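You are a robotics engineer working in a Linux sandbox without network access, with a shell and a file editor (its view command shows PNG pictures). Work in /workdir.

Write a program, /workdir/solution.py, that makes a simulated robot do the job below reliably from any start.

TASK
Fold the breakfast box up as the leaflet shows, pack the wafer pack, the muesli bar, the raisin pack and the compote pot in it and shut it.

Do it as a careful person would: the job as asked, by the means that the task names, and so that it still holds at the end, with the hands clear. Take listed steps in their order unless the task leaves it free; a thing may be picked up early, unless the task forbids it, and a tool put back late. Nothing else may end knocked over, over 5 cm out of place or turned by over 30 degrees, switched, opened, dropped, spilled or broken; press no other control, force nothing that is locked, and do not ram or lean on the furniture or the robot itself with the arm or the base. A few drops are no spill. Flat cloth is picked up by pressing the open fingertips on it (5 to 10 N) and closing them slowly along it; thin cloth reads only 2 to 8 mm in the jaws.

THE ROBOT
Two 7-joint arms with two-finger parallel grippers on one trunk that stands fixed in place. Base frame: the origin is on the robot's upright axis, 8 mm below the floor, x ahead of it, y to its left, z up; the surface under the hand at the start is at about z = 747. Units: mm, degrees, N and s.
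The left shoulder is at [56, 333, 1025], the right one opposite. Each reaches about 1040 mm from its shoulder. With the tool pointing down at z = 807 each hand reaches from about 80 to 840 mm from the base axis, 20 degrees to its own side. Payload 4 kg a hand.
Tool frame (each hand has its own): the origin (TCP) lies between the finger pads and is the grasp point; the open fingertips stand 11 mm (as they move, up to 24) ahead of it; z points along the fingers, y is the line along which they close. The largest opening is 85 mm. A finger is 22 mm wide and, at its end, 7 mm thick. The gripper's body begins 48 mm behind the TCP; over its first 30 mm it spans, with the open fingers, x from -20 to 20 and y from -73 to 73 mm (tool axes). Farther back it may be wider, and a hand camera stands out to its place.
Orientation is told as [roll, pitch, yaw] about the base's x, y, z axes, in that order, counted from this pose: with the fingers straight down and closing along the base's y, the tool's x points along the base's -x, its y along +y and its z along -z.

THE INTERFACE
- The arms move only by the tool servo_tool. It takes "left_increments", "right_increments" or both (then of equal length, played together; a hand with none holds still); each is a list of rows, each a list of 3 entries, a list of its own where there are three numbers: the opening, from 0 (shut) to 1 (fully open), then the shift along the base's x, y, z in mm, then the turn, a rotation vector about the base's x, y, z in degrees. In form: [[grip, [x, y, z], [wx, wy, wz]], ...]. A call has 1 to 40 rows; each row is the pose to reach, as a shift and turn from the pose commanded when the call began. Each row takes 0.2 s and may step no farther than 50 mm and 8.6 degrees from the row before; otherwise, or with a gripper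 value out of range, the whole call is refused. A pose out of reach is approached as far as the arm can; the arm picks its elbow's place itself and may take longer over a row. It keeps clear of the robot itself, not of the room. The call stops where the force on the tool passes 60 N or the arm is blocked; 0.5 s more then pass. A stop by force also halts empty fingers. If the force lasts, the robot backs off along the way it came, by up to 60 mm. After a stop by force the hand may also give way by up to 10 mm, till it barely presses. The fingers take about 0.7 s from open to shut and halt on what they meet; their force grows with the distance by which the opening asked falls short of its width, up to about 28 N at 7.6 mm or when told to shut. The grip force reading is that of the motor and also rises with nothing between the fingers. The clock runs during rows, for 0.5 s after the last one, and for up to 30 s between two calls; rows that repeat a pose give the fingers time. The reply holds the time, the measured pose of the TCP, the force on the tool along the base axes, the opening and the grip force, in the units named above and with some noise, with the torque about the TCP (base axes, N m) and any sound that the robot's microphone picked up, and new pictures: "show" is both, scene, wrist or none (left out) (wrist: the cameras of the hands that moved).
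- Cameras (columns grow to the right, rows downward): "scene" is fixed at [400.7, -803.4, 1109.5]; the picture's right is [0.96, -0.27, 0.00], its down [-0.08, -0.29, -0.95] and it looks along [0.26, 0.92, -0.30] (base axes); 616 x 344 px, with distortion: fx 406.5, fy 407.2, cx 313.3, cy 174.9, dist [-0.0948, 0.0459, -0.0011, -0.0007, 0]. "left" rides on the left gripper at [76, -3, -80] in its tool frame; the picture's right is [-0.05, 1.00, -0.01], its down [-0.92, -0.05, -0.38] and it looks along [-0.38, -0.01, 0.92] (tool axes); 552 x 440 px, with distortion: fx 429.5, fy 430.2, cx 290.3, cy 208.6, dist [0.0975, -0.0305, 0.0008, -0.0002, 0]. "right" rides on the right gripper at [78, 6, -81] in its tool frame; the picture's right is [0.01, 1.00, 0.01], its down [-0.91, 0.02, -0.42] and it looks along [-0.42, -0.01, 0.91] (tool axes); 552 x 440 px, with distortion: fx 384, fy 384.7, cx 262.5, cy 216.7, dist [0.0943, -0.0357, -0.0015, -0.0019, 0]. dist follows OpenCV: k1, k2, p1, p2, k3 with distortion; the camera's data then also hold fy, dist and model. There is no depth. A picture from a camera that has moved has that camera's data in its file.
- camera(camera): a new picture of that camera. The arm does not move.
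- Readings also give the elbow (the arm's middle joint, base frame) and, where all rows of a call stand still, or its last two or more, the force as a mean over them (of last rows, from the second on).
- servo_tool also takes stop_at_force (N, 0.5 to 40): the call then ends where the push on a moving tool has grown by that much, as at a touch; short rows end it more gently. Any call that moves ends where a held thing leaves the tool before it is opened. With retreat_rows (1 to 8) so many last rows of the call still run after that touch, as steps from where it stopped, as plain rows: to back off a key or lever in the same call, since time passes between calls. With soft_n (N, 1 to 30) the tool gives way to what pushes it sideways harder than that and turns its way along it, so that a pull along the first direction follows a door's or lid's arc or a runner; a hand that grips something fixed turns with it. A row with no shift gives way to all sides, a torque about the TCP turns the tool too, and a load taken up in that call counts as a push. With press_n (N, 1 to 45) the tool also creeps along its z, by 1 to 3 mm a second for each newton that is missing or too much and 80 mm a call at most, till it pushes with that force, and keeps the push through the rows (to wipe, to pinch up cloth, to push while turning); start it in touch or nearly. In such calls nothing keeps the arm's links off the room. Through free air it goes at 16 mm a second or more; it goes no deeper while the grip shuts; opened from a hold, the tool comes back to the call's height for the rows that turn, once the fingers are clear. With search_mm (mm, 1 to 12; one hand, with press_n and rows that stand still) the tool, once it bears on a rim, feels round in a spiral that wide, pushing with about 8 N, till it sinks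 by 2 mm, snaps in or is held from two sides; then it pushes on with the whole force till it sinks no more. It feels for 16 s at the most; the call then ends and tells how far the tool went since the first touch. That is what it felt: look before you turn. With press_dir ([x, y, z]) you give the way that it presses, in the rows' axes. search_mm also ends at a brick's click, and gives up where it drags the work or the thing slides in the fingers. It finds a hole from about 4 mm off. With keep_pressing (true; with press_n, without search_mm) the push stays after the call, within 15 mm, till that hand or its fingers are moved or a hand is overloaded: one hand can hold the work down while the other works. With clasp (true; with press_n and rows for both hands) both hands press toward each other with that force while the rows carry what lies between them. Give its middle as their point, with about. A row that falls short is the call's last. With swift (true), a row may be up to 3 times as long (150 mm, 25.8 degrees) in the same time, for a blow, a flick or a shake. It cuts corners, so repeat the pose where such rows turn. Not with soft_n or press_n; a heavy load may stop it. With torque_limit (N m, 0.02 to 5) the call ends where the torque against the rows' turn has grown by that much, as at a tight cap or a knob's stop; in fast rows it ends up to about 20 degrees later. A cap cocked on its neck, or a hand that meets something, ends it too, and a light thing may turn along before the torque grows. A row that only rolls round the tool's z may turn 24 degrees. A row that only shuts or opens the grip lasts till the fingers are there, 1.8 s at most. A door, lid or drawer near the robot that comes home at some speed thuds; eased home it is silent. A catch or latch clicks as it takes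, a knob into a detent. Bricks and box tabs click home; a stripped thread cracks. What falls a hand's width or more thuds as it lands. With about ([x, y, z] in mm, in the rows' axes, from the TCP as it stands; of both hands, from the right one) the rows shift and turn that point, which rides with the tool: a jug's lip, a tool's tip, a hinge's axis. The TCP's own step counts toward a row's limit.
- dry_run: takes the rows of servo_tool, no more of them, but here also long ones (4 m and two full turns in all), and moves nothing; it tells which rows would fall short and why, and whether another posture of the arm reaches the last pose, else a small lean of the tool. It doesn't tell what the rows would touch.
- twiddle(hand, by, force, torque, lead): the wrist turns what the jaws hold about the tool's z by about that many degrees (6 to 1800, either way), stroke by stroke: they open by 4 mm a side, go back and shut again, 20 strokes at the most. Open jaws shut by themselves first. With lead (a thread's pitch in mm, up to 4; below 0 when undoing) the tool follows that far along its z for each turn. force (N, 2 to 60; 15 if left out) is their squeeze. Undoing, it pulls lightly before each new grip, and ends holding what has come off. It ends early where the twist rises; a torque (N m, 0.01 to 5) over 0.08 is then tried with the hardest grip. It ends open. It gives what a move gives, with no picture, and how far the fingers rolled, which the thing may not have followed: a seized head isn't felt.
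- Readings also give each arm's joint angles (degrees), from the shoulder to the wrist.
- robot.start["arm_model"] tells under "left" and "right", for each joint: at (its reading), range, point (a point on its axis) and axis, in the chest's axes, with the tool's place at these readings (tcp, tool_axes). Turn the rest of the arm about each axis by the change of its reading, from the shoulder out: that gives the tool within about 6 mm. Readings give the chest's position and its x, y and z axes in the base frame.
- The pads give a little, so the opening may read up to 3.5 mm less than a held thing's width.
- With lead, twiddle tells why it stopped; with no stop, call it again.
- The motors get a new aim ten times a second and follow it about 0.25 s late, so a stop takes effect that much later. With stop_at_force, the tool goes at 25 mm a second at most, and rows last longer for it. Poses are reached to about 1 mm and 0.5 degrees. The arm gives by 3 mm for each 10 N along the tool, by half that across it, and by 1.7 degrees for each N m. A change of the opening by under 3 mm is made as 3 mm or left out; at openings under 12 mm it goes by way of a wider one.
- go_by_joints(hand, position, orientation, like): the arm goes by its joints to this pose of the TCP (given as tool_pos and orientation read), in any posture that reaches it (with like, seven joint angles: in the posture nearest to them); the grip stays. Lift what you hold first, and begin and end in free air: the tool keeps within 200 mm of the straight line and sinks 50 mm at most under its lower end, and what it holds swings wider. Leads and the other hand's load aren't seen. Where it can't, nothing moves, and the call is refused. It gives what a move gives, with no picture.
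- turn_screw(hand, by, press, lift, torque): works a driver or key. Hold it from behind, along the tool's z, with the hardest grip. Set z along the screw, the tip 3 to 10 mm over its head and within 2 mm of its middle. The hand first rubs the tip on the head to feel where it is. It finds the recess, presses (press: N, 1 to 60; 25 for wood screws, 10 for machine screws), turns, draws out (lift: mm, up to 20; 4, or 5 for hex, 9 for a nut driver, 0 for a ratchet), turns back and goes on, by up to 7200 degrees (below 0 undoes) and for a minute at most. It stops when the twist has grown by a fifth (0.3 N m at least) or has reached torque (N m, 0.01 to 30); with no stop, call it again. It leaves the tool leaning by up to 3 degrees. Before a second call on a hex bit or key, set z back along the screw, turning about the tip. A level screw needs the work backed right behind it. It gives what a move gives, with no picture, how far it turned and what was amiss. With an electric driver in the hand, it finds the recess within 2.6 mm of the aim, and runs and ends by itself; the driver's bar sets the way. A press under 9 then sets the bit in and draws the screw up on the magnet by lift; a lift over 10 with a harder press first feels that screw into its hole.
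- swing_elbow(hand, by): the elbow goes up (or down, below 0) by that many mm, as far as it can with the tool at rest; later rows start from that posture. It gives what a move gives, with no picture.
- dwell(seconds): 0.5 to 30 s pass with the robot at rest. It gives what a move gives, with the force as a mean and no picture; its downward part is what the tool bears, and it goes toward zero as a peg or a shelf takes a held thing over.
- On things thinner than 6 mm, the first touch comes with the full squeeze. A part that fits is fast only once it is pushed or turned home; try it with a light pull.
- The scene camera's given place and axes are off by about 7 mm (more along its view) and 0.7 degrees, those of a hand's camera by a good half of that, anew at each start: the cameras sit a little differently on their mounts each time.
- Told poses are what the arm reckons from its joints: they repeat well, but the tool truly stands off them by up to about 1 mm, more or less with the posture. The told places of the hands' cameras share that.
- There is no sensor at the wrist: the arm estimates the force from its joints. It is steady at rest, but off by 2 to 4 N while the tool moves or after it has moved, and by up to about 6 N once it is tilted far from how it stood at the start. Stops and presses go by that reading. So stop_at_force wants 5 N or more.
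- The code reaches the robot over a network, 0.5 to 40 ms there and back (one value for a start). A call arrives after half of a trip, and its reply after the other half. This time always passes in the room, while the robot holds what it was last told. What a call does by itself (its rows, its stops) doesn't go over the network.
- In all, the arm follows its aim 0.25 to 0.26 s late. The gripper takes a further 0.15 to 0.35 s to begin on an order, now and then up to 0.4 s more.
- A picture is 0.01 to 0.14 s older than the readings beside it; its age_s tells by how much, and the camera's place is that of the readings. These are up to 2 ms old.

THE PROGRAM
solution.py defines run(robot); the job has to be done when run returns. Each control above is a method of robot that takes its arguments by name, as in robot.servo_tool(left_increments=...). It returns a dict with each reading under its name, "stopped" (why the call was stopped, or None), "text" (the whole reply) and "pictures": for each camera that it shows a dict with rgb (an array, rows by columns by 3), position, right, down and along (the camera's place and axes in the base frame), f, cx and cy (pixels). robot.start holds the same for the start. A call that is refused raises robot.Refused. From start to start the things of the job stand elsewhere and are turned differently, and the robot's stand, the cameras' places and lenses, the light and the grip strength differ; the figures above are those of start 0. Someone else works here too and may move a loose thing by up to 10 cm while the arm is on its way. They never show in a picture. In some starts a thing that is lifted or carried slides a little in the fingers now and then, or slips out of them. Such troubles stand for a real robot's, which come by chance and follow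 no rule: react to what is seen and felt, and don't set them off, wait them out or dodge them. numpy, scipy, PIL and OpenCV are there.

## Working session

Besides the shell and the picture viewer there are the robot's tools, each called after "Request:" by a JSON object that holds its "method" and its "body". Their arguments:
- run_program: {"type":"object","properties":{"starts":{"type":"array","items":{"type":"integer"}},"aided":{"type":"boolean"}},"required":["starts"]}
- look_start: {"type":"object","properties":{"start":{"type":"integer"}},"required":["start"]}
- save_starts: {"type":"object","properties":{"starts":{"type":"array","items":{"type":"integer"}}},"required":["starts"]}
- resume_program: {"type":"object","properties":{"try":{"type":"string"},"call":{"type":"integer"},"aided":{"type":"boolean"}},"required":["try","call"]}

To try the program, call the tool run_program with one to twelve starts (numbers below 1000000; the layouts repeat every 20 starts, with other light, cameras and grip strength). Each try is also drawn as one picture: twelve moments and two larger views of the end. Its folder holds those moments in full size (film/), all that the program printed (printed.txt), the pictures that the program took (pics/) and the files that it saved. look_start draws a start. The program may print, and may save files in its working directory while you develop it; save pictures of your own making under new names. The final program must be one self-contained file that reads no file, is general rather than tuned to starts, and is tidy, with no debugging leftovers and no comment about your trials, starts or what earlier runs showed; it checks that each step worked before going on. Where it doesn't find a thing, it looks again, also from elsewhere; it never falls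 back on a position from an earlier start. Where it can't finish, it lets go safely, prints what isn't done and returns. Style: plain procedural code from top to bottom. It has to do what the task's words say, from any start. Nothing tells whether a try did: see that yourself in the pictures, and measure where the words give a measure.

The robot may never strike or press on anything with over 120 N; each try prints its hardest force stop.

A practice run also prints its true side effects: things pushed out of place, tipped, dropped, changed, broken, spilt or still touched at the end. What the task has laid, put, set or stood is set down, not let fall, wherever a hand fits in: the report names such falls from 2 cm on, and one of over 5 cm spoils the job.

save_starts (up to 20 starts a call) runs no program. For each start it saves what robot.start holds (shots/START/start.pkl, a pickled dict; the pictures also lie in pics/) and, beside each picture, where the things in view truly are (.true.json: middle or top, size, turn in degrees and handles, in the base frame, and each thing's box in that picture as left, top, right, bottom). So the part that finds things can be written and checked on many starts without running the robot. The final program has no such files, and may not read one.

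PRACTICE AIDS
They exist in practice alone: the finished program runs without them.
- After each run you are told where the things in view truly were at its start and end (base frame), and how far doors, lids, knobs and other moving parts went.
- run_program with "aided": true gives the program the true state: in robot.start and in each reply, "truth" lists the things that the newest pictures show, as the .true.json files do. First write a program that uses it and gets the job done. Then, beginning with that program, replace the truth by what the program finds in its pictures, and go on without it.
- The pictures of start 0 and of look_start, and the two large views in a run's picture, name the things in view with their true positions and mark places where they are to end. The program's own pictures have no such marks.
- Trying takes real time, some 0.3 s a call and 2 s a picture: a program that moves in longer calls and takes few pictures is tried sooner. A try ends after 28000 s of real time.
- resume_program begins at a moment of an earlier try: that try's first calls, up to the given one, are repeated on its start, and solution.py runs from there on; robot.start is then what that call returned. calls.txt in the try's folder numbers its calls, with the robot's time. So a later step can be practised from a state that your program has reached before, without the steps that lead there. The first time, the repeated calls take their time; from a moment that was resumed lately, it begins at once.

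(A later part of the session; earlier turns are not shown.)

```bash
cd /workdir && cat M && cat dev/core.py
```

```text
#!/usr/bin/env python3
# M [-r run stage] [-t run call] [-u stage] [-w fn,fn] [-x] [-e x1] [--final]
import glob,base64,pickle,argparse,zlib
a=argparse.ArgumentParser(); a.add_argument('-r',nargs=2); a.add_argument('-t',nargs=2); a.add_argument('-u'); a.add_argument('-e'); a.add_argument('-w',default=''); a.add_argument('-x',action='store_true'); a.add_argument('--final',action='store_true'); a=a.parse_args()
src='\n\n\n'.join(open(f'/workdir/dev/{f}.py').read().strip('\n') for f in ['core','see','j1','j2']+([] if a.final else ['shim'])+([a.e] if a.e else []))+'\n'
res=None
if a.r:
    d=glob.glob(f'/workdir/runs/{a.r[0]}')[0]; st=pickle.loads(zlib.decompress(open(f'{d}/state_{a.r[1]}.pkl','rb').read()))
    if a.t:
        with open(f'/workdir/runs/{a.t[0]}/takes.pkl','rb') as f:
            while True:
                try: t=pickle.load(f)
                except EOFError: break
                if t['call']>int(a.t[1]): break
        st.update(t['S']); st['calls']=int(a.t[1]); st['stale']=True
    res=(a.r[1],base64.b64encode(zlib.compress(pickle.dumps(st))).decode()); print('try',d.split('/')[-1],'call',st['calls'])
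if not a.final: src+=f'RESUME={res!r}\nUNTIL={a.u!r}\nWATCH={[w for w in a.w.split(",") if w]!r}\nEXTRA={a.x}\n'
compile(src,'solution.py','exec'); open('/workdir/solution.py','w').write(src)
import re

import numpy as np
import cv2
from scipy.spatial.transform import Rotation as Rot, Slerp

HANDS = ("left", "right")
DOWN = np.diag([-1.0, 1.0, -1.0])
JOINT_GIVE = 1e-6 * np.array([0.9, 0.85, 1.6, 1.35, 2.7, 2.5, 2.5])  # rad for each N mm
WRIST = 309.0  # from the wrist's centre to the TCP
U, V, W = np.eye(3)

# The blank in the box frame: panel -> (parent, the way out from its crease, the crease's place that way, outline).
PANELS = {
    "base": (None, U, 0, [(-96.5, -86.6), (96.5, -86.6), (96.5, 86.6), (-96.5, 86.6)]),
    "front wall": ("base", V, 86.6, [(-96.5, 86.6), (96.5, 86.6), (96.5, 139.6), (-96.5, 139.6)]),
    "wall top": ("front wall", V, 139.6, [(-92.5, 139.6), (92.5, 139.6), (92.5, 146.4), (-92.5, 146.4)]),
    "inner wall": ("wall top", V, 146.4, [(-92.5, 146.4), (92.5, 146.4), (90.7, 196.9), (-90.7, 196.9)]),
    "back wall": ("base", -V, 86.6, [(-96.5, -86.6), (96.5, -86.6), (96.5, -139.6), (-96.5, -139.6)]),
    "lid": ("back wall", -V, 139.6, [(-92.1, -139.6), (92.1, -139.6), (92.1, -302.6), (-92.1, -302.6)]),
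    "flap": ("lid", -V, 302.6, [(-88, -302.6), (88, -302.6), (75.7, -347.4), (-75.7, -347.4)]),
}
SIDES = {1: "far", -1: "near"}
ENDS = {1: "front", -1: "back"}
for s_, side_ in SIDES.items():
    PANELS[side_ + " side"] = ("base", s_ * U, 96.5, [(s_ * u_, v_) for u_, v_ in ((96.5, -83.2), (149.5, -83.2), (149.5, 83.2), (96.5, 83.2))])
    PANELS[side_ + " tab"] = ("inner wall", V, 196.9, [(s_ * u_, v_) for u_, v_ in ((35, 196.9), (70, 196.9), (69, 199.9), (36, 199.9))])
    PANELS[side_ + " wing"] = ("lid", s_ * U, 92.1, [(s_ * u_, v_) for u_, v_ in (
        (92.1, -145), (105, -150), (117, -160), (128, -176), (137.5, -195), (137.5, -278), (92.1, -296))])
    for t_, end_ in ENDS.items():
        PANELS[f"{side_} {end_} ear"] = (side_ + " side", t_ * V, 83.2, [(s_ * u_, t_ * v_) for u_, v_ in (
            (99, 83.2), (99, 143.1), (137.7, 143.1), (147.7, 123), (147.7, 83.2))])

# Food: name -> (usual length, width, height; hue of its colour against the table's tint, in degrees).
FOOD = {
    "wafer pack": ((101, 45.3, 22.5), 180),
    "muesli bar": ((105.5, 32.2, 18), 42),
    "compote pot": ((52.5, 52.5, 24), -33),
    "raisin pack": ((62, 42.1, 20.5), -69),
}
WAFERS, BAR, POT, RAISINS = FOOD
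FLOOR = 3.0  # the card's thickness
MAP_CORNER, MAP_HALF, MAP_CELL = np.array([100.0, -760.0]), np.array([520.0, 760.0]), 2.0
S = {}


def unit(v):
    v = np.asarray(v, float)
    return v / np.linalg.norm(v)


def rot(axis, degrees):
    return Rot.from_rotvec(unit(axis) * np.radians(degrees)).as_matrix()


def told_pose(reply, hand):
    axes = Rot.from_euler("xyz", reply[hand + "_orientation"], degrees=True).as_matrix() @ DOWN
    return np.array(reply[hand + "_tool_pos"], float), axes


def begin(robot):
    S.update(robot=robot, start=robot.start, last=robot.start, cmd={}, fix={h: np.zeros(6) for h in HANDS},
             grey={}, brown={}, angles={}, locked=[], food={}, held=None, table=742.0)
    for h in HANDS:
        S["cmd"][h] = (*told_pose(robot.start, h), min(85.0, robot.start[h + "_opening"]))


def resync(hand):
    S["cmd"][hand] = (*told_pose(S["last"], hand), S["cmd"][hand][2])


def between(a, b, t):
    turn = Rot.from_matrix(b[1] @ a[1].T).as_rotvec()
    return a[0] + (b[0] - a[0]) * t, Rot.from_rotvec(turn * t).as_matrix() @ a[1], a[2] + (b[2] - a[2]) * t


def split_up(paths, step, turn):
    """For each hand the rows from its commanded pose along its path, none longer than step (mm) or turn (degrees)."""
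    rows, at = {h: [] for h in paths}, S["cmd"]
    for k in range(max(len(p) for p in paths.values())):
        to = {h: p[min(k, len(p) - 1)] for h, p in paths.items()}
        n = 1
        for h in paths:
            angle = np.degrees(Rot.from_matrix(to[h][1] @ at[h][1].T).magnitude())
            n = max(n, int(np.ceil(np.linalg.norm(to[h][0] - at[h][0]) / step - 1e-6)), int(np.ceil(angle / turn - 1e-6)))
        for h in paths:
            rows[h] += [between(at[h], to[h], (i + 1) / n) for i in range(n)]
        at = to
    return rows


def move(paths, step=30.0, turn=7.0, hold=0, carrying=False, **options):
    """paths: hand -> (tcp, axes, opening mm), or a list of them; lists of equal length are played together.
    It goes on past rows that are out of reach and, unless carrying, past card that slides out of the fingers."""
    rows = split_up({h: (p if isinstance(p, list) else [p]) for h, p in paths.items()}, step, turn)
    rows = {h: r + r[-1:] * hold for h, r in rows.items()}
    for _ in range(12):
        call = {}
        for h in rows:
            p0, r0, _ = S["cmd"][h]
            call[h + "_increments"] = [
                [float(np.clip(g / 85.0, 0, 1)), (p - p0).tolist(), np.degrees(Rot.from_matrix(r @ r0.T).as_rotvec()).tolist()]
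                for p, r, g in rows[h][:40]]
        reply = S["last"] = S["robot"].servo_tool(**call, **options)
        short = re.findall(r"(left|right) hand out of reach.*?row (\d+)", reply["text"])
        ends = re.findall(r"row (\d+)", reply["stopped"])[:1] if reply["stopped"] else [row for _, row in short]
        done = max(map(int, ends), default=1 if reply["stopped"] else 40)
        S["cmd"].update({h: rows[h][:done][-1] for h in rows})
        for h in HANDS if reply["stopped"] else [h for h, _ in short]:
            resync(h)
        if reply["stopped"] and (carrying or "left the tool" not in reply["stopped"]):
            break
        rows = split_up({h: r[done - bool(reply["stopped"]):] for h, r in rows.items()}, step, turn)
        if not any(rows.values()):
            break
    return reply


def wait(seconds):
    S["last"] = S["robot"].dwell(seconds=seconds)
    return S["last"]


def tool_axes(z, x):
    z = unit(z)
    x = unit(np.asarray(x, float) - z * np.dot(x, z))
    return np.column_stack([x, np.cross(z, x), z])


def tip_reach(opening):
    """How far the fingertips stand ahead of the TCP."""
    return 11.0 - 44.0 + np.sqrt(57.5 ** 2 - (37.0 - (85.0 - opening) / 2) ** 2)


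def project(pic, points):
    axes = np.array([pic["right"], pic["down"], pic["along"]], float)
    c = (np.asarray(points, float) - np.asarray(pic["position"], float)) @ axes.T
    depth = np.maximum(c[..., 2], 1e-3)
    x, y = c[..., 0] / depth, c[..., 1] / depth
    k1, k2, p1, p2, k3 = pic.get("dist", np.zeros(5))
    r2 = np.minimum(x * x + y * y, 1.3)
    radial = 1 + r2 * (k1 + r2 * (k2 + r2 * k3))
    u = x * radial + 2 * p1 * x * y + p2 * (r2 + 2 * x * x)
    v = y * radial + p1 * (r2 + 2 * y * y) + 2 * p2 * x * y
    return np.stack([pic["f"] * u + pic["cx"], pic.get("fy", pic["f"]) * v + pic["cy"]], -1)


def arm_frames(hand, joints):
    """TCP, tool axes, joint points and joint axes (base frame) at these joint angles."""
    start = S["start"]
    model = start["arm_model"][hand]
    chest = np.array(start["chest axes"], float).T
    turn, shift = chest, np.array(start["chest position"], float)
    points, axes = [], []
    for at, point, axis, q in zip(model["at"], np.array(model["point"]), np.array(model["axis"]), joints):
        points.append(turn @ point + shift)
        axes.append(turn @ axis)
        step = rot(axis, q - at)
        shift = shift + turn @ (point - step @ point)
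        turn = turn @ step
    return turn @ np.array(model["tcp"]) + shift, turn @ np.array(model["tool_axes"]).T, np.array(points), np.array(axes)


def jacobian(tcp, points, axes):
    return np.vstack([np.cross(axes, tcp - points).T, axes.T])


def solve_arm(hand, pose, seed):
    """Joint angles near seed that reach the pose with some play in every joint, or None."""
    limits = np.array(S["start"]["arm_model"][hand]["range"], float) + [4, -4]
    limits[3, 0] = 14
    q = np.clip(np.array(seed, float), *limits.T)
    weight = np.array([1, 1, 1, 300, 300, 300.0])
    for _ in range(60):
        tcp, axes, points, joint_axes = arm_frames(hand, q)
        error = np.r_[pose[0] - tcp, Rot.from_matrix(pose[1] @ axes.T).as_rotvec()] * weight
        if np.linalg.norm(error) < 0.5:
            return q
        jac = jacobian(tcp, points, joint_axes) * weight[:, None]
        step = np.degrees(jac.T @ np.linalg.solve(jac @ jac.T + 200 * np.eye(6), error))
        q = np.clip(q + step * min(1, 20 / np.abs(step).max()), *limits.T)
    return None


def easy_posture(hand, pose):
    """An elbow-up posture that reaches the pose, with the wrist's last joint far from its ends."""
    side = 1 if hand == "left" else -1
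    shoulder = np.array(S["start"]["arm_model"][hand]["point"][1])
    wrist = pose[0] - WRIST * pose[1][:, 2] - shoulder
    heading = np.degrees(np.arctan2(wrist[1], wrist[0]))
    seed = np.array([-side * (heading + 12 * side), 35, 22 * side, 75, -12 * side, 72, 0.0])
    axes = arm_frames(hand, seed)[1]
    seed[6] = np.degrees(np.arctan2(pose[1][:, 0] @ axes[:, 1], pose[1][:, 0] @ axes[:, 0])) * side
    return solve_arm(hand, pose, seed)


def unwind(hand, pose):
    """Goes to pose by the joints, into an easy posture; where that is refused, the arm stays as it is."""
    angles = Rot.from_matrix(pose[1] @ DOWN).as_euler("xyz", degrees=True)
    try:
        S["last"] = S["robot"].go_by_joints(hand=hand, position=pose[0].tolist(), orientation=angles.tolist(), like=easy_posture(hand, pose).tolist())
    except S["robot"].Refused:
        return
    S["cmd"][hand] = (*pose[:2], S["cmd"][hand][2])


def pushing(hand, pose, force):
    """The pose to command so that the yielding arm stands at pose while its fingertips push with force."""
    joints = S["last"][hand + "_joint angles"]
    solved = solve_arm(hand, pose, joints)
    tcp, _, points, axes = arm_frames(hand, joints if solved is None else solved)
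    jac, along = jacobian(tcp, points, axes), pose[1][:, 2]
    load = np.r_[force, np.cross(along * tip_reach(pose[2]), force)]
    give = jac @ (JOINT_GIVE * (jac.T @ load)) + np.r_[0.31 * along * (along @ force), 9e-6 * load[3:]]
    return pose[0] + give[:3], Rot.from_rotvec(give[3:]).as_matrix() @ pose[1], pose[2]
```

```bash
cd /workdir && cat dev/see.py
```

```text
# ---------------------------------------------------------------- pictures

def robot_balls(own):
    """Balls (centre, radius) that cover both arms as they stand; of the hand own, just the fingers."""
    balls = []
    for hand in HANDS:
        tcp, axes = told_pose(S["last"], hand)
        opening = min(85.0, S["last"][hand + "_opening"])
        local = [(0, s * (opening / 2 + out), tip_reach(opening) - back, r) for s in (-1, 1)
                 for out, back, r in ((5, 5, 15), (6, 16, 15), (7, 28, 15), (16, 48, 26), (18, 70, 28))]
        if hand != own:
            local += [(0, 0, -z, 52) for z in range(80, 320, 33)] + [(78, y, -95, 36) for y in (-30, 0, 30)] + [(-45, 0, -95, 36)]
            wrist, elbow = tcp - WRIST * axes[:, 2], np.array(S["last"][hand + "_elbow"], float)
            balls += [(*(wrist + (elbow - wrist) * t), 62) for t in np.linspace(0, 1, 9)]
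        balls += [(*(tcp + axes @ b[:3]), b[3]) for b in local]
    return np.array(balls)


def corrected(pic):
    """The picture with its camera shifted (mm) and turned (mrad), in the camera's own axes, as it was found to sit."""
    (position, axes), fix = pic["told"], S["fix"][pic["camera"]]
    right, down, along = cv2.Rodrigues(np.asarray(fix[3:], float) / 1000)[0] @ axes
    return {**pic, "position": position + fix[:3] @ axes, "right": right, "down": down, "along": along}


def prepared(pic, camera):
    axes = np.array([pic["right"], pic["down"], pic["along"]], float)
    pic = {**pic, "camera": camera, "told": (np.array(pic["position"], float), axes)}
    rgb = cv2.GaussianBlur(pic["rgb"].astype(np.float32), (0, 0), 0.7) + 12
    r, g, b = np.log(rgb).transpose(2, 0, 1)
    pic["tint"], pic["light"] = np.dstack([r - b, g - (r + b) / 2]), np.log(rgb.mean(2))
    rows, cols = r.shape
    grid = np.dstack(np.meshgrid(np.arange(1.5, cols, 4), np.arange(1.5, rows, 4)))
    balls = robot_balls(camera)
    to_ball = balls[:, :3] - pic["told"][0]
    far = np.linalg.norm(to_ball, axis=1)
    hit = rays(pic, grid.reshape(-1, 2)) @ to_ball.T > np.sqrt(np.maximum(far ** 2 - balls[:, 3] ** 2, 1))
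    pic["open"] = cv2.resize((~hit.any(1)).reshape(grid.shape[:2]).astype(np.float32), (cols, rows))
    pic["open"][[0, 1, -2, -1]] = pic["open"][:, [0, 1, -2, -1]] = 0
    return corrected(pic)


def take(camera):
    return prepared(S["robot"].camera(camera=camera)["pictures"][camera], camera)


def rays(pic, pixels):
    matrix = np.array([[pic["f"], 0, pic["cx"]], [0, pic.get("fy", pic["f"]), pic["cy"]], [0, 0, 1]], float)
    flat = cv2.undistortPoints(np.asarray(pixels, float)[:, None], matrix, np.array(pic.get("dist", np.zeros(5)), float))[:, 0]
    out = np.c_[flat, np.ones(len(flat))] @ np.array([pic["right"], pic["down"], pic["along"]], float)
    return out / np.linalg.norm(out, axis=1, keepdims=True)


def sample(image, pixels):
    pixels = np.asarray(pixels, np.float32)
    if pixels.ndim == 2:
        return sample(image, pixels[None])[0]
    return cv2.remap(image, pixels[..., 0], pixels[..., 1], cv2.INTER_LINEAR, borderValue=0)


def level_grid(middle, half, cell, z):
    xs, ys = (middle[k] + np.arange(-half[k], half[k] + cell / 2, cell) for k in (0, 1))
    return np.dstack([*np.meshgrid(xs, ys, indexing="ij"), np.full((len(xs), len(ys)), z)])


def learn_table_tint(pics):
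    """The commonest tint on the work top, for each camera: all colours are told against it."""
    grid = level_grid((600, 0), (220, 560), 5, S["table"])
    for camera in {p["camera"] for p in pics}:
        tints = []
        for pic in (p for p in pics if p["camera"] == camera):
            pixels = project(pic, grid)
            tints.append(sample(cv2.blur(pic["tint"], (3, 3)), pixels)[(sample(pic["open"], pixels) > 0.99) & (sample(pic["light"], pixels) > 4.2)])
        tints = np.vstack(tints)
        tints = tints[tints[:, 0] < np.percentile(tints[:, 0], 15) + 0.15]
        S["grey"][camera] = np.median(tints, 0)


def tint(pic):
    return pic["tint"] - S["grey"][pic["camera"]].astype(np.float32)


def learn_card_tint(pics):
    for camera in HANDS:
        warm = []
        for pic in (corrected(p) for p in pics if p["camera"] == camera):
            card = draw_solids(pic["light"].shape, [project(pic, world(c)) for c in folded({}).values()])
            warm.append(tint(pic)[..., 0][card * pic["open"] > 0.9])
        S["brown"][camera] = np.median(np.concatenate(warm))


def card_map(pic):
    """About 1 on brown card and 0 on the table."""
    warm, green = tint(pic).transpose(2, 0, 1)
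    return np.clip(np.minimum(warm / S["brown"].get(pic["camera"], 0.34), 1.15) - 6 * np.maximum(np.abs(green - 0.15 * warm) - 0.12, 0), 0, None).astype(np.float32)


# ---------------------------------------------------------------- the box

def set_box(x, y, yaw):
    """The box frame: u away from the robot, v toward the front wall, w up from the table."""
    v = np.array([-np.sin(np.radians(yaw)), np.cos(np.radians(yaw)), 0])
    S["box"] = np.array([x, y, yaw], float)
    S["origin"], S["axes"] = np.array([x, y, S["table"]]), np.column_stack([np.cross(v, W) * np.sign(v[1] or 1), v, W])
    S["front"], S["back"] = HANDS if v[1] >= 0 else HANDS[::-1]


def world(points):
    return S["origin"] + np.asarray(points, float) @ S["axes"].T


def in_box(points):
    return (np.asarray(points, float) - S["origin"]) @ S["axes"]


def folded(angles):
    """For each panel its corners in the box frame: first those of the outer face, then those of the inner."""
    frames, corners = {None: (np.eye(3), np.zeros(3))}, {}
    for name, (parent, out, at, outline) in PANELS.items():
        turn, shift = frames[parent]
        if angles.get(name):
            step, pivot = rot(np.cross(out, W), angles[name]), out * at + 1.5 * W
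            turn, shift = turn @ step, shift + turn @ (pivot - step @ pivot)
        frames[name] = turn, shift
        corners[name] = np.array([(*p, w) for w in (0, 3) for p in outline]) @ turn.T + shift
    return corners


def draw_solids(shape, solids):
    mask = np.zeros(shape, np.float32)
    for pixels in solids:
        cv2.fillConvexPoly(mask, cv2.convexHull(np.round(np.clip(pixels, -2000, 2000) * 16).astype(np.int32)), 1, shift=4)
    return mask


def outline_matches(pic, search):
    """Points of the box's outline, each with the pixel nearby where the card really ends and the normal; and how many are in view."""
    mask = draw_solids(pic["light"].shape, [project(pic, world(c)) for c in folded(S["angles"]).values()])
    weights, pixels, normals = rim_points(pic, PANELS)
    steps = np.arange(-search - 3, search + 3.1, 0.5)
    lines = pixels[:, None] + steps[:, None] * normals[:, None]
    beyond = pixels[:, None] + np.array([2, 3, 5, 8])[:, None] * normals[:, None]
    seen = (sample(mask, beyond).max(1) < 0.5) & (sample(pic["open"], lines).min(1) > 0.9)
    mean = cv2.blur(sample(card_map(pic), lines), (5, 1))
    inner, outer = mean[:, 3:-9], mean[:, 9:-3]
    drop = inner - outer
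    k = np.clip((drop * (1 - 0.3 * (steps[6:-6] / search) ** 2)).argmax(1), 1, drop.shape[1] - 2)
    i = np.arange(len(k))
    a, b, c = drop[i, k - 1], drop[i, k], drop[i, k + 1]
    offset = steps[k + 6] + 0.5 * np.clip((c - a) / (2 * np.maximum(2 * b - a - c, 1e-3)), -1, 1)
    good = seen & (b > 0.3) & (outer[i, k] < 0.5)
    return weights[good], (pixels + offset[:, None] * normals)[good], normals[good], (good | seen & over_table(pic, pixels)).sum()


def fit_box(pics, cameras=(), searches=(14, 6, 3), height=False):
    """Fits the box's place and its loose creases to its outline; also the mounts of these cameras and the table's height if asked.
    Gives the share of the outline that was found where it should be, or 0 if too little of it is in view."""
    loose = [name for name, angle in S["angles"].items() if abs(angle) > 3 and name not in S["locked"]]
    expected = np.r_[S["box"], S["table"], [S["angles"][name] for name in loose], np.zeros(6 * len(cameras))]
    stiff = np.r_[0.1, 0.1, 0.3, 0.1, [0.3] * len(loose), [0.6, 0.6, 0.6, 0.3, 0.3, 0.3] * len(cameras)]
    x = np.concatenate([expected[:4 + len(loose)], *[S["fix"][c] for c in cameras]])

    def misses(x):
        S["table"] = x[3] if height else expected[3]
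        set_box(*x[:3])
        S["angles"].update(zip(loose, x[4:]))
        S["fix"].update(zip(cameras, x[4 + len(loose):].reshape(-1, 6).copy()))
        corners = box_corners()
        return np.concatenate([((project(corrected(p), m[0] @ corners) - m[1]) * m[2]).sum(1) for p, m in zip(pics, matches)])

    for search in searches:
        matches = [outline_matches(corrected(p), search) for p in pics]
        if sum(len(m[0]) for m in matches) < 25:
            return 0.0
        for _ in range(4):
            slopes = np.column_stack([misses(x + 0.01 * e) for e in np.eye(len(x))])
            off = misses(x)
            weight = 1 / np.sqrt(1 + (off / (search / 5)) ** 2)
            slopes = np.vstack([(slopes - off[:, None]) / 0.01 * weight[:, None], np.diag(stiff)])
            x = x - np.linalg.lstsq(slopes, np.r_[off * weight, stiff * (x - expected)], rcond=None)[0]
        off = misses(x)
    doubt = np.sqrt(np.diag(np.linalg.inv(slopes.T @ slopes))[:3]) * [1, 1, 2.5]
    return (doubt.max() < 1 or bool(cameras)) * (np.abs(off) < 1.5).sum() / sum(m[3] for m in matches)


def box_corners():
    return world(np.vstack(list(folded(S["angles"]).values())))


def rim_points(pic, names):
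    """Points round these panels' outlines in the picture: as weights on the box's corners, as pixels, and the outward normals."""
    corners = box_corners()
    flat, each = project(pic, corners).astype(np.float32), np.eye(len(corners))
    weights, ways, first = [], [], 0
    for name, (*_, outline) in PANELS.items():
        ring = first + cv2.convexHull(flat[first:first + 2 * len(outline)], returnPoints=False)[:, 0]
        first += 2 * len(outline)
        for a, b in zip(ring, np.roll(ring, -1)) if name in names else ():
            n = int(np.linalg.norm(corners[b] - corners[a]) / 5)
            weights.append(each[a] + np.outer((np.arange(n) + 0.5) / max(n, 1), each[b] - each[a]))
            ways.append(np.tile(unit(corners[b] - corners[a]), (n, 1)))
    weights = np.vstack(weights)
    pixels = project(pic, weights @ corners)
    way = project(pic, weights @ corners + np.vstack(ways)) - pixels
    return weights, pixels, way[:, ::-1] * [1, -1] / (np.linalg.norm(way, axis=1, keepdims=True) + 1e-9)


def measure(pic, name, least, most):
    """The angle of that panel's crease at which its outline, with all that hangs on it, lies best on the picture's edges
    and on the dashes that the flutes make along a cut."""
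    names, card, scores = [name], card_map(pic), {}
    for other, (parent, *_) in PANELS.items():
        names += [other] * (parent in names)
    for angle in np.arange(least, most, 1.0):
        S["angles"][name] = angle
        _, pixels, normals = rim_points(pic, names)
        edge = np.max([contrast(pic, pixels + k * normals, normals) for k in (-1.5, -0.5, 0.5)], 0)
        flutes = contrast(pic, pixels - 2 * normals, normals[:, ::-1] * [1, -1])
        fits = (np.minimum(edge / 0.08, 1) + np.minimum(flutes / 0.04, 1)) * (sample(card, pixels - 2.5 * normals) > 0.4) - 0.5
        scores[angle] = (fits * sample(pic["open"], pixels)).sum()
    S["angles"][name] = max(scores, key=scores.get)
    return S["angles"][name]


def search_box(pics, yaws):
    """Puts the box where its shadow, as each camera would cast it on the table, covers the card best."""
    cell, (x0, y0, _) = 5, S["box"]
    grid = level_grid((x0, y0), (650, 750), cell, S["table"])
    maps = []
    for pic in pics:
        pixels = project(pic, grid)
        maps.append(sample((2 * np.clip(2 * card_map(pic) - 0.5, 0, 1) - 1) * pic["open"], pixels))
    best, solids = (-np.inf, None), folded(S["angles"]).values()
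    for yaw in yaws:
        set_box(x0, y0, yaw)
        score = 0
        for pic, seen in zip(pics, maps) if any(S["angles"].values()) else [(pics[0], np.clip(sum(maps), -1, 1))]:
            eye = pic["position"] - S["origin"]
            cast = [eye + (c @ S["axes"].T - eye) * eye[2] / np.maximum(eye[2] - c[:, 2:], 20) for c in solids]
            mask = draw_solids((161, 161), [c[:, 1::-1] / cell + 80 for c in cast])
            pattern = 2.5 * mask - 1.5 * cv2.dilate(mask, np.ones((9, 9))) - 0.6 * cv2.erode(mask, np.ones((13, 13)))
            score = score + cv2.matchTemplate(seen, pattern, cv2.TM_CCORR)
        i, j = np.unravel_index(score.argmax(), score.shape)
        best = max(best, (score[i, j], (*grid[i + 80, j + 80, :2], yaw)))
    set_box(*best[1])


# ---------------------------------------------------------------- the table

def slopes_of(pic):
    """Slopes of the three colours along the picture's columns and rows, as shares of the brightness thereabouts."""
    if "slopes" not in pic:
        rgb = cv2.GaussianBlur(pic["rgb"].astype(np.float32), (0, 0), 0.8)
        level = cv2.GaussianBlur(rgb.mean(2), (0, 0), 8)[..., None] + 20
        pic["slopes"] = [cv2.Sobel(rgb, cv2.CV_32F, *d, scale=1 / 8) / level for d in ((1, 0), (0, 1))]
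    return pic["slopes"]


def contrast(pic, pixels, normals):
    across, down = slopes_of(pic)
    return np.linalg.norm(sample(across, pixels) * normals[..., :1] + sample(down, pixels) * normals[..., 1:], axis=-1) / 1.7


def to_map(points):
    return ((np.asarray(points, float)[..., :2] - MAP_CORNER) / MAP_CELL)[..., ::-1]


def over_table(pic, pixels):
    """Which of these pixels have the work top behind them, as far as it is mapped."""
    if "top" not in S:
        return np.ones(len(pixels), bool)
    sight = rays(pic, pixels)
    spots = pic["position"] + sight * (S["table"] - pic["position"][2]) / np.minimum(sight[:, 2:], -0.05)
    return sample(S["top"].astype(np.float32), to_map(spots)) > 0.9


def disc(radius):
    n = 2 * int(round(radius / MAP_CELL)) + 1
    return cv2.getStructuringElement(cv2.MORPH_ELLIPSE, (n, n))


def plain(pic):
    """Pixels that show nothing but smooth table."""
    smooth = np.hypot(*[cv2.GaussianBlur(s.mean(2), (0, 0), 0.7) for s in slopes_of(pic)]) < 0.022
    return smooth & (np.linalg.norm(cv2.blur(tint(pic), (5, 5)), axis=2) < 0.1)


def bare_beside(pics, grid, known):
    """The cells of bare table that join up with the known ones."""
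    top = np.zeros_like(known)
    for pic in pics:
        bare = sample(plain(pic) * pic["open"], project(pic, grid)) > 0.9
        labels = cv2.connectedComponents(cv2.erode(bare.astype(np.uint8), disc(10)))[1]
        beside = np.bincount(labels[known > 0], minlength=labels.max() + 1) > 30
        top |= cv2.dilate((beside[labels] & (labels > 0)).astype(np.uint8), disc(14))
    return top


def map_table(pics):
    """Maps the work top round the flat blank (top), all beyond its near edge (inside), and its other borders (fence)."""
    grid = level_grid(MAP_CORNER + MAP_HALF, MAP_HALF, MAP_CELL, S["table"])
    blank = draw_solids(grid.shape[:2], [to_map(world(c)) for c in folded({}).values()]).astype(np.uint8)
    top = bare_beside(pics, grid, cv2.dilate(blank, disc(26)))
    point, normal = near_edge(top)
    depth = (grid - point) @ normal
    seamless = [{**{k: v for k, v in p.items() if k != "slopes"}, "rgb": cv2.medianBlur(p["rgb"], 15)} for p in pics]
    top |= bare_beside(seamless, grid, cv2.erode(top, disc(20))) * (np.abs(grid[..., 1]) > 400)
    top = cv2.morphologyEx(np.pad(top | cv2.dilate(blank, disc(10)), 40), cv2.MORPH_CLOSE, disc(60))[40:-40, 40:-40]
    S["inside"], S["top"] = depth > 0, (top > 0) & (depth > 0)
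    border = grid[(top > cv2.erode(top, disc(2))) & (depth > 60)][::8]
    S["fence"] = np.vstack([border + w * W for w in range(20, 260, 40)])


def near_edge(top):
    """The table's near edge as a point and the normal into the table."""
    columns = np.flatnonzero(top.any(0))
    rim = MAP_CORNER + MAP_CELL * np.c_[top.argmax(0)[columns], columns]
    best = (-np.inf,)
    for angle in np.radians(np.arange(-30, 30, 0.5)):
        depth = rim @ [np.cos(angle), np.sin(angle)]
        for at in np.percentile(depth, [5, 15, 30, 45]):
            best = max(best, ((np.abs(depth - at) < 5).sum() - (depth < at - 15).sum(), at, angle))
    normal = np.array([np.cos(best[2]), np.sin(best[2]), 0])
    return best[1] * normal, normal


# ---------------------------------------------------------------- the food

def food_corners(name, place, floor=0.0):
    """place: x, y, the heading of its length in degrees, length, width, height."""
    x, y, yaw, length, width, height = place
    if name == POT:
        ring = [(np.cos(a) * width / 2, np.sin(a) * width / 2) for a in np.arange(20) * np.pi / 10]
    else:
        ring = [(a * length / 2, b * width / 2) for a, b in ((1, 1), (-1, 1), (-1, -1), (1, -1))]
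    return np.array([(*p, w) for w in (0, height) for p in ring]) @ rot(W, yaw).T + [x, y, S["table"] + floor]


def colour_map(pic, name):
    warm, green = tint(pic).transpose(2, 0, 1)
    off = np.abs((np.degrees(np.arctan2(green, warm)) - FOOD[name][1] + 180) % 360 - 180)
    strength = np.clip((np.hypot(warm, green) - 0.1) / 0.2, 0, 1) * np.clip((24 - off) / 8, 0, 1)
    return (strength * (pic["light"] > 3.6) * pic["open"]).astype(np.float32)


def colour_spots(pics, name):
    """Up to three places on the table where the pictures show this food's colour."""
    grid = level_grid(MAP_CORNER + MAP_HALF, MAP_HALF, 4, S["table"] + FOOD[name][0][2])
    seen = [cv2.GaussianBlur(sample(colour_map(p, name), project(p, grid)), (0, 0), 3.5) for p in pics]
    on_top = sample(cv2.dilate(S["top"].astype(np.float32), np.ones((41, 41))), to_map(grid))
    score = (np.max(seen, 0) + 0.2 * np.sum(seen, 0)) * (0.25 + 0.75 * on_top)
    spots = []
    while len(spots) < 3 and score.max() > 0.05:
        spots.append(grid[np.unravel_index(score.argmax(), score.shape)])
        score[np.linalg.norm(grid - spots[-1], axis=2) < 80] = 0
    return spots


def food_marks(name, scale):
    """Points along the rim of the food's top and of its white label, with their normals; and points on its coloured part."""
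    length, width, _ = np.array(FOOD[name][0]) * scale
    if name == POT:
        normals = np.exp(2j * np.pi * np.arange(200) / 200)
        return np.r_[0.5 * normals, 0.39 * normals] * width, np.r_[normals, normals], 0.445 * width * normals
    along, across = np.arange(-length / 2, length / 2, 0.5), 1j * np.arange(-width / 2, width / 2, 0.25)
    points = np.concatenate([along + 1j * k * width for k in (-0.5, -0.1, 0.5)] + [across + k * length for k in (-0.5, 0.5)])
    return points, np.where(np.arange(len(points)) < 3 * len(along), 1j, 1), np.r_[along, along + 0.42j * width]


def edge_field(pic, grid, cell):
    """The direction of the edges on this grid, as complex numbers of twice the angle and a size below 1."""
    pixels = project(pic, grid)
    rgb = sample(cv2.GaussianBlur(pic["rgb"].astype(np.float32), (0, 0), 0.5 * cell), pixels)
    level = cv2.GaussianBlur(rgb.mean(2), (0, 0), 6 / cell)[..., None] + 20
    slope = (cv2.Sobel(rgb, cv2.CV_32F, 0, 1) + 1j * cv2.Sobel(rgb, cv2.CV_32F, 1, 0)) / (8 * cell * level)
    return (slope ** 2).mean(2) / ((np.abs(slope) ** 2).mean(2) + 0.04 ** 2)


def fit_food(pics, name, spot, reach=34, floor=0.0):
    """The food's likeliest place within reach of spot, and how well its edges and colour fit there (0 to about 1)."""
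    size = np.array(FOOD[name][0])
    best = (0.0, spot[0], spot[1], 0.0, 1.0)
    for cell, reach, yaws, scales in ((2.0, reach, range(0, 360, 4), (-0.045, 0, 0.045)), (0.8, 4, range(-3, 4), np.arange(-3, 4) * 0.015)):
        n = int((np.hypot(*size[:2]) * 0.55 + 2) / cell)
        grid = level_grid(best[1:3], [cell * (n + int(reach / cell))] * 2, cell, S["table"] + floor + size[2])
        seen, count = 0, np.zeros(grid.shape[:2])
        for pic in pics:
            shown = sample(cv2.erode(pic["open"], np.ones((5, 5))), project(pic, grid))
            if shown.mean() > 0.2:
                edges = edge_field(pic, grid, cell)
                seen = seen + np.dstack([edges.real, edges.imag, sample(colour_map(pic, name), project(pic, grid))]) * shown[..., None]
                count += shown
        if not count.any():
            return None, 0.0
        seen, tried = (seen / np.maximum(count, 1)[..., None]).astype(np.float32), []
        for scale in best[4] + np.array(scales):
            points, normals, coloured = food_marks(name, scale)
            for yaw in best[3] + np.array([0] if name == POT else yaws):
                turn, pattern = np.exp(1j * np.radians(yaw)), np.zeros((2 * n + 1, 2 * n + 1, 3), np.float32)
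                twice = (normals * turn) ** 2
                for at, value in ((points * turn, np.c_[twice.real, twice.imag, 0 * twice.real]), (coloured * turn, np.array([0, 0, 0.3]))):
                    np.add.at(pattern, (np.round(at.real / cell).astype(int) + n, np.round(at.imag / cell).astype(int) + n), value / len(at))
                score = cv2.matchTemplate(seen, pattern, cv2.TM_CCORR)
                i, j = np.unravel_index(score.argmax(), score.shape)
                tried.append((score[i, j], *grid[i + n, j + n, :2], yaw, scale))
        best = max(tried)
    return np.array([*best[1:4], *size[:2] * best[4], size[2]]), best[0]
```

```bash
cd /workdir && cat dev/j1.py
```

```text
# ---------------------------------------------------------------- poses

def lean(degrees):
    """The tool's z, in the box frame, of a hand that leans that far toward the front."""
    return -np.array([0, np.sin(np.radians(degrees)), np.cos(np.radians(degrees))])


def tips_at(point, z=-W, x=U, opening=0.0):
    """The pose with the middle between the fingertips at point; all in the box frame."""
    axes = tool_axes(S["axes"] @ z, S["axes"] @ x)
    return world(point) - axes[:, 2] * tip_reach(opening), axes, opening


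def corner_at(point, way, z=-W, x=U, opening=0.0):
    """The pose whose fingertips reach just as low as point, and just as far along way."""
    tcp, axes, _ = tips_at(point, z, x, opening)
    corners = np.array([(a * 11, b * (7 + opening / 2), 0) for a in (-1, 1) for b in (-1, 1)]) @ axes.T
    way = S["axes"] @ way
    return tcp - way * (corners @ way).max() - W * corners[:, 2].min(), axes, opening


def forced(hand, pose, force):
    return pushing(hand, pose, S["axes"] @ np.asarray(force, float))


def jaws_at(end, v, w, tilt, opening, force=(0, 0, 0), finger=0):
    """The hand of that end, leaning outward, with its outer finger (1), inner finger (-1) or middle (0) at v, w."""
    z = lean(end * tilt)
    middle = np.array([0, v, w]) - end * finger * np.cross(U, z) * opening / 2
    return forced(S[ENDS[end]], tips_at(middle, z, U, opening), force)


def upright(yaw=0.0, pitch=0.0, roll=0.0):
    """Tool axes with the fingers down and, at yaw 0, the camera on the side away from the robot."""
    return rot(W, yaw) @ rot(V, -pitch) @ rot(U, roll) @ np.diag([1.0, -1.0, -1.0])


def looking(hand, target, distance, axes):
    pic, (tcp, tool) = S["start"]["pictures"][hand], told_pose(S["start"], hand)
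    sight = (np.array(pic["position"]) + distance * np.array(pic["along"]) - tcp) @ tool
    return np.asarray(target, float) - axes @ sight, axes, 85.0


def raised(pose, by, opening=None):
    return pose[0] + by * W, pose[1], pose[2] if opening is None else opening


def shoulder(hand):
    return np.array(S["start"]["chest position"]) + S["start"]["arm_model"][hand]["point"][1]


def in_reach(hand, pose):
    return 255 < np.linalg.norm(pose[0] - WRIST * pose[1][:, 2] - shoulder(hand)) < 712


def true_up(hand):
    """In free air: makes up for what stops and presses have shifted the robot's own aim."""
    aim, (tcp, axes) = S["cmd"][hand], told_pose(S["last"], hand)
    if np.linalg.norm(tcp - aim[0]) > 2 or Rot.from_matrix(axes @ aim[1].T).magnitude() > 0.017:
        resync(hand)
        move({hand: aim})


def travel(hand, pose, clear, **options):
    """Goes to pose, keeping the TCP at least clear above the table on the way. False if it was stopped."""
    here = S["cmd"][hand]
    way = [raised(p, max(0, S["table"] + clear - p[0][2])) for p in (here, pose)]
    near = np.linalg.norm((here[0] - pose[0])[:2]) < 40
    if move({hand: [pose] if near else way + [pose]}, **{"step": 42, "turn": 8.4, **options})["stopped"]:
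        return False
    true_up(hand)
    return True


def stand_back(*hands):
    """Takes the hands high up to their own sides, and unwinds an arm that has got twisted."""
    poses = {h: (np.array([460, 1.45 * shoulder(h)[1], S["table"] + 300]), upright(), 85.0) for h in hands}
    move({h: [raised(S["cmd"][h], max(0, S["table"] + 260 - S["cmd"][h][0][2])), poses[h]] for h in hands}, step=42, turn=8.4)
    for hand, pose in poses.items():
        if np.abs(easy_posture(hand, pose) - S["last"][hand + "_joint angles"]).max() > 60:
            unwind(hand, pose)


# ---------------------------------------------------------------- looking round

def look_round():
    """Pictures of the whole work top, from several places high above it."""
    pics = []
    stand_back(*HANDS)
    for x, y, distance, pitch in ((560, 520, 520, 20), (760, 230, 600, 45), (480, 230, 570, 10)):
        move({h: looking(h, [x, y * np.sign(shoulder(h)[1]), S["table"]], distance, upright(0, pitch)) for h in HANDS}, step=42, turn=8.4)
        pics += [take(h) for h in HANDS]
    stand_back(*HANDS)
    return pics


def feel_table(hand):
    """The table's height, by a touch on the middle of the blank."""
    travel(hand, tips_at([0, -70, 22]), 120)
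    if not move({hand: tips_at([0, -70, -15])}, step=2, stop_at_force=8)["stopped"]:
        raise RuntimeError("the table wasn't felt")
    height = S["cmd"][hand][0][2] - tip_reach(0) - 2.4
    move({hand: tips_at([0, -70, 60])})
    return height


def survey():
    for hand in HANDS:
        unwind(hand, (np.array([460, 1.2 * shoulder(hand)[1], 1060]), upright(), 85.0))
    for _ in range(3):
        pics = look_round()
        learn_table_tint(pics)
        set_box(560, 0, 0)
        search_box(pics, range(0, 360, 5))
        if fit_box(pics, cameras=HANDS, height=True) < 0.4:
            continue
        for end in ENDS:
            hand = S[ENDS[end]]
            for yaw, pitch in ((-80, 10), (0, 20), (80, 10)):
                move({hand: looking(hand, world([0, 115 * end - 75, 0]), 400, upright(yaw, pitch))}, step=42, turn=8.4)
                pics.append(take(hand))
            stand_back(hand)
        if fit_box(pics, cameras=HANDS, height=True) > 0.6:
            break
    else:
        raise RuntimeError("the flat box wasn't found")
    learn_card_tint(pics[-6:])
    heights = []
    for hand in HANDS:
        if in_reach(hand, tips_at([0, -70, 100])):
            heights.append(feel_table(hand))
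            stand_back(hand)
    S["table"] = min(heights, default=S["table"])
    set_box(*S["box"])
    fit_box(pics, cameras=HANDS, searches=(5, 3))
    pics = [corrected(p) for p in pics]
    map_table(pics)
    for name in FOOD:
        spot_food(pics, name)
    for name in FOOD:
        if name not in S["food"]:
            find_food(name)


# ---------------------------------------------------------------- handling the food

def spot_food(pics, name):
    """Notes where these pictures show the food; gives the places that might be it, the likeliest first, if they don't."""
    fits = sorted((fit_food(pics, name, spot, 60) for spot in colour_spots(pics, name)), key=lambda f: -f[1])
    if fits and fits[0][1] > 0.7:
        S["food"][name] = fits[0][0]
    return [place for place, fit in fits if fit > 0.15]


def close_up(name, place):
    hand, target = HANDS[int(place[1] < 0)], np.array([*place[:2], S["table"]])
    out = (target - shoulder(hand))[:2]
    for yaw, pitch in ((0, np.clip((np.linalg.norm(out) - 350) / 8, 0, 45)), (30, 45)):
        if name not in S["food"]:
            travel(hand, looking(hand, target, 400, upright(np.degrees(np.arctan2(out[1], out[0])) + yaw, pitch)), 260)
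            spot_food([take(hand)], name)
    stand_back(hand)


def find_food(name):
    """Looks where the food was last seen, then all over the table."""
    stand_back(*HANDS)
    places = [S["food"].pop(name)] if name in S["food"] else []
    for _ in range(3):
        for place in places:
            if name not in S["food"]:
                close_up(name, place)
        if name in S["food"]:
            return
        places = spot_food(look_round(), name)
    raise RuntimeError(f"the {name} wasn't found")


def obstacles(but):
    """Points on and under all that stands up from the table, the other food and the raised panels, with some height to spare."""
    points = [np.zeros((1, 3))]
    rings = [np.split(food_corners(n, p), 2)[1] for n, p in S["food"].items() if n != but]
    for ring in rings + [world(np.split(c, 2)[1]) for c in folded(S["angles"]).values()]:
        rim = np.vstack(np.linspace(ring, np.roll(ring, -1, 0), 80 // len(ring)))
        for x, y, z in np.vstack([rim, (rim + ring.mean(0)) / 2]):
            points += [(x, y, S["table"] + w) for w in np.arange(1.15 * (z - S["table"]), 5, -35)]
    return np.vstack(points)


def clearance(pose, points):
    """The least distance from the hand (fingers, knuckles, body, camera) to these points."""
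    tcp, axes, opening = pose
    local = (points - tcp) @ axes
    local[:, 1] = np.abs(local[:, 1])
    tip, half = tip_reach(opening), opening / 2
    low = np.array([(-11, half, tip - 40), (-20, -half - 31, -75), (-50, -50, -WRIST), (40, -60, -130)])
    high = np.array([(11, half + 13, tip), (20, half + 31, tip - 40), (50, 50, -70), (110, 60, -65)])
    out = np.maximum(low - local[:, None], local[:, None] - high)
    return (np.linalg.norm(np.maximum(out, 0), axis=2) + np.minimum(out.max(2), 0)).min()


def choose_grasp(name, for_box):
    """The hand and its open pose round the food; for_box, only across its width and nearly upright. None if it's hemmed in."""
    x, y, yaw, length, width, height = S["food"][name]
    turns = [(t, width) for t in range(0, 360, 15 if name == POT else 180)]
    turns += [(t, length) for t in (90, 270) if length < 72 and name != POT and not for_box]
    points, best = obstacles(name), (-np.inf, None, None)
    for turn, across in turns:
        heading = (yaw + turn + 180) % 360 - 180
        for pitch in (0, 10, -10, 20) + (() if for_box else (30, 40, 48)) if abs(heading) < 115 else ():
            for roll, shift, play in [(0, s, p) for s in ((0, -18, 18) if length > 80 else (0,)) for p in (16, 8)] + [(8, 0, 16), (-8, 0, 16)]:
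                axes, opening = upright(heading, pitch, roll), min(85, across + play)
                tips = np.array([x, y, S["table"] + 6 + 0.15 * abs(pitch) + 0.3 * abs(roll)]) + rot(W, heading)[:, 0] * (shift + 0.12 * pitch)
                pose = (tips - axes[:, 2] * tip_reach(across), axes, opening)
                hands = [h for h in HANDS if in_reach(h, pose) and in_reach(h, raised(pose, 70))]
                score = play / 4 - 0.15 * abs(pitch) - 0.4 * abs(roll) - 0.12 * abs(shift) - 0.01 * abs(heading) - (across > width)
                if hands and score > best[0]:
                    gap = min(clearance(pose, points), clearance(raised(pose, 70, 85.0), points))
                    score += 2 * min(gap - 5, 0) + 0.2 * min(clearance(pose, S["fence"]) - 15, 0)
                    hand = S["front"] if S["front"] in hands and y * shoulder(S["front"])[1] > 0 else hands[-1 if S["front"] == "left" else 0]
                    best = max(best, (score if gap > 0 else -np.inf, hand, pose), key=lambda b: b[0])
    return best[1:]


def held_width(name, pose):
    corners = food_corners(name, S["food"][name])
    return np.ptp(corners @ unit(pose[1][:, 1] * [1, 1, 0]))


def pass_over(hand, pose, **options):
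    """Goes to pose just so high that the hand, and a food in it, clear everything. False if it was stopped."""
    points, way = obstacles(None), []
    for t in np.linspace(0, 1, int(np.linalg.norm(pose[0] - S["cmd"][hand][0]) / 28) + 2):
        at = between(S["cmd"][hand], pose, t)
        apart = np.linalg.norm(points[:, :2] - at[0][:2], axis=1)
        clear = max(S["table"] + 10, (points[:, 2] - 1.2 * np.maximum(apart - 90, 0)).max()) + 40
        way.append(raised(at, max(0, clear - at[0][2])))
    if move({hand: way + [pose]}, **options)["stopped"]:
        return False
    true_up(hand)
    return True


def squeeze(hand, name, width):
    """Shuts the jaws on a food. A soft pack is only just held: they shut bit by bit, and open in between, as they make no change under 3 mm."""
    tcp, axes, _ = S["cmd"][hand]
    if name == POT:
        move({hand: (tcp, axes, width - 6)}, hold=4)
        return grips(hand)
    for opening in np.arange(width + 1.8, width - 5, -0.35):
        move({hand: (tcp, axes, opening + 4.5)}, hold=4)
        reply = move({hand: (tcp, axes, opening)}, hold=4, carrying=True)
        if reply[hand + "_grip_force"] > 0.1 and grip_force(hand) > 0.8:
            return S["last"][hand + "_opening"] < opening + 3
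    return False


def grips(hand):
    return grip_force(hand) > 0.25


def grip_force(hand):
    return np.mean([wait(0.5)[hand + "_grip_force"] for _ in range(6)])


def pick_up(name, for_box):
    """Takes the food and lifts it a little. Gives the hand and the pose that it took it in, or None if no grasp fits."""
    for _ in range(8):
        hand, pose = choose_grasp(name, for_box)
        if hand is None:
            return None
        pass_over(hand, raised(pose, 70, 85.0))
        before = S["food"][name]
        place, fit = fit_food([take(hand)], name, before, 30)
        if fit < 0.6:
            find_food(name)
            continue
        S["food"][name] = place
        turn = 0 if name == POT else (place[2] - before[2] + 90) % 180 - 90
        if np.linalg.norm(place[:2] - before[:2]) > 6 or abs(turn) > 5:
            continue
        pose = moved_with(pose, before, place, turn)
        move({hand: raised(pose, 28)}, step=15)
        move({hand: pose}, step=5, stop_at_force=6)
        if S["cmd"][hand][0][2] - pose[0][2] < 5 and squeeze(hand, name, held_width(name, pose)):
            pose = S["cmd"][hand]
            if not move({hand: raised(pose, 12)}, step=6, carrying=True)["stopped"] and grips(hand):
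                S["held"] = hand
                return hand, pose
        release(hand)
        find_food(name)
    raise RuntimeError(f"the {name} couldn't be picked up")


def moved_with(pose, origin, goal, turn):
    """The pose after what it holds has gone from origin to goal and turned about the upright."""
    origin, goal = np.array([*origin[:2], 0]), np.array([*goal[:2], 0])
    return goal + rot(W, turn) @ (pose[0] - origin), rot(W, turn) @ pose[1], pose[2]


def release(hand):
    pose = (*S["cmd"][hand][:2], min(85, max(S["last"][hand + "_opening"] + 9, S["cmd"][hand][2])))
    move({hand: pose}, hold=2)
    S["held"] = None
    move({hand: raised(pose, 70)}, step=15)


def set_down(name, hand, grasp, goal, heading, floor=0.0):
    """Carries the held food to goal, the tool's x toward heading, and lowers it till it stands. False if it got lost or stuck."""
    turn = heading - np.degrees(np.arctan2(grasp[1][1, 0], grasp[1][0, 0]))
    pose = raised(moved_with(grasp, S["food"][name], goal, turn), floor)
    if not (pass_over(hand, raised(pose, 32), carrying=True) and grips(hand)):
        S["food"][name][:2] = S["cmd"][hand][0][:2]
        return False
    move({hand: raised(pose, -1)}, step=5, stop_at_force=6, carrying=True)
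    S["food"][name][:3] = *goal[:2], S["food"][name][2] + turn
    return S["cmd"][hand][0][2] - pose[0][2] < 12


# ---------------------------------------------------------------- making room

def footprint(box, rectangles):
    """A map of these rectangles (u from, to, v from, to) with the box at that place."""
    here = S["box"]
    set_box(*box)
    rings = [to_map(world([(u, v, 0) for u in r[:2] for v in r[2:]])) for r in rectangles]
    set_box(*here)
    return draw_solids(S["top"].shape, rings).astype(np.uint8)


def work_place():
    """Where the box is best folded: square to the robot, on the table, clear of what stands behind it and in reach of both hands."""
    y, yaw = (100, 0) if S["front"] == "left" else (-100, 180)
    behind = (S["top"] == 0) & S["inside"]

    def cost(x):
        overhang = (footprint((x, y, yaw), [(-108, 0, -300, 150)]) & ~S["inside"]).sum()
        return overhang + (footprint((x, y, yaw), [(0, 230, -300, 150)]) & behind).sum() + 2 * abs(x - 480)

    return np.array([min(range(400, 556, 5), key=cost), y, S["box"][2] + (yaw - S["box"][2] + 180) % 360 - 180])


def park(name):
    """Moves the food to the nearest free spot out of the way."""
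    for _ in range(4):
        taken = pick_up(name, False)
        if taken is None:
            return False
        hand, grasp = taken
        others = draw_solids(S["top"].shape, [to_map(food_corners(n, p)) for n, p in S["food"].items() if n != name])
        room = cv2.distanceTransform((S["top"] & ~S["busy"] & (others == 0)).astype(np.uint8), cv2.DIST_L2, 5) * MAP_CELL
        grid = level_grid(MAP_CORNER + MAP_HALF, MAP_HALF, MAP_CELL, 0)[..., :2]
        far = np.linalg.norm(grid - shoulder(hand)[:2], axis=2)
        cost = np.linalg.norm(grid - S["food"][name][:2], axis=2) + 20 * np.maximum(66 - room, 0) + 20 * np.maximum(np.abs(far - 500) - 160, 0)
        stands = set_down(name, hand, grasp, grid[np.unravel_index(cost.argmin(), cost.shape)], 0)
        put_by(hand)
        stand_back(hand)
        if stands:
            return True
        find_food(name)
    raise RuntimeError(f"the {name} couldn't be moved out of the way")


def put_by(hand):
    """Lets go; what the hand may still hold is first lowered onto whatever is under it."""
    pose = S["cmd"][hand]
    above = pose[0][2] - S["table"] - tip_reach(pose[2]) - 6
    if above > 10 and grips(hand):
        move({hand: raised(pose, -above)}, step=5, stop_at_force=8)
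    release(hand)


def make_room():
    goal = S["goal"] = work_place()
    S["busy"] = footprint(goal, [(-200, 200, -380, 230), (-70, 130, -480, 320)]) > 0
    for box in np.linspace(S["box"], goal, 12):
        S["busy"] |= footprint(box, [(-165, 165, -310, 160), (-110, 110, -362, 215)]) > 0
    for _ in range(4):
        waiting = [n for n, p in S["food"].items() if (draw_solids(S["top"].shape, [to_map(food_corners(n, p))]) * S["busy"]).any()]
        if all([park(name) for name in waiting]):
            return
    raise RuntimeError("the food round the box couldn't be moved out of the way")


def slide_blank():
    """Both hands press their fingertips on the blank, as far apart as they can reach, and draw it to the work place."""
    def spot(end, v, w):
        return corner_at([0, v, w], 0 * V, lean(8 * end) + 0.15 * U)

    def spots(w):
        return {S[ENDS[end]]: spot(end, apart[end], w) for end in ENDS}

    for attempt in range(6):
        look_at_box(-1, -130)
        here, miss = S["box"], S["box"] - S["goal"]
        miss[2] = (miss[2] + 180) % 360 - 180
        if np.linalg.norm(miss[:2]) < 10 + 3 * attempt and abs(miss[2]) < 2 + attempt:
            return
        apart = {end: next((v for v in places if in_reach(S[ENDS[end]], spot(end, v, 110))), -80 + 90 * end)
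                 for end, places in ((1, (165, 110, 50)), (-1, (-320, -270, -210)))}
        for hand, pose in spots(14).items():
            travel(hand, pose, 120)
        first, ways = spots(2.5), {h: [] for h in HANDS}
        move({h: pushing(h, first[h], -28 * W) for h in HANDS}, step=5)
        for box in np.linspace(here, here - miss, 9)[1:]:
            set_box(*box)
            for hand, pose in spots(2.5).items():
                ways[hand].append(pushing(hand, pose, 12 * unit(pose[0] - first[hand][0]) - 28 * W))
        move(ways, step=10, turn=3)
        move({h: [spots(4)[h], spots(14)[h], spots(110)[h]] for h in HANDS})
    raise RuntimeError("the box couldn't be drawn into reach")
```

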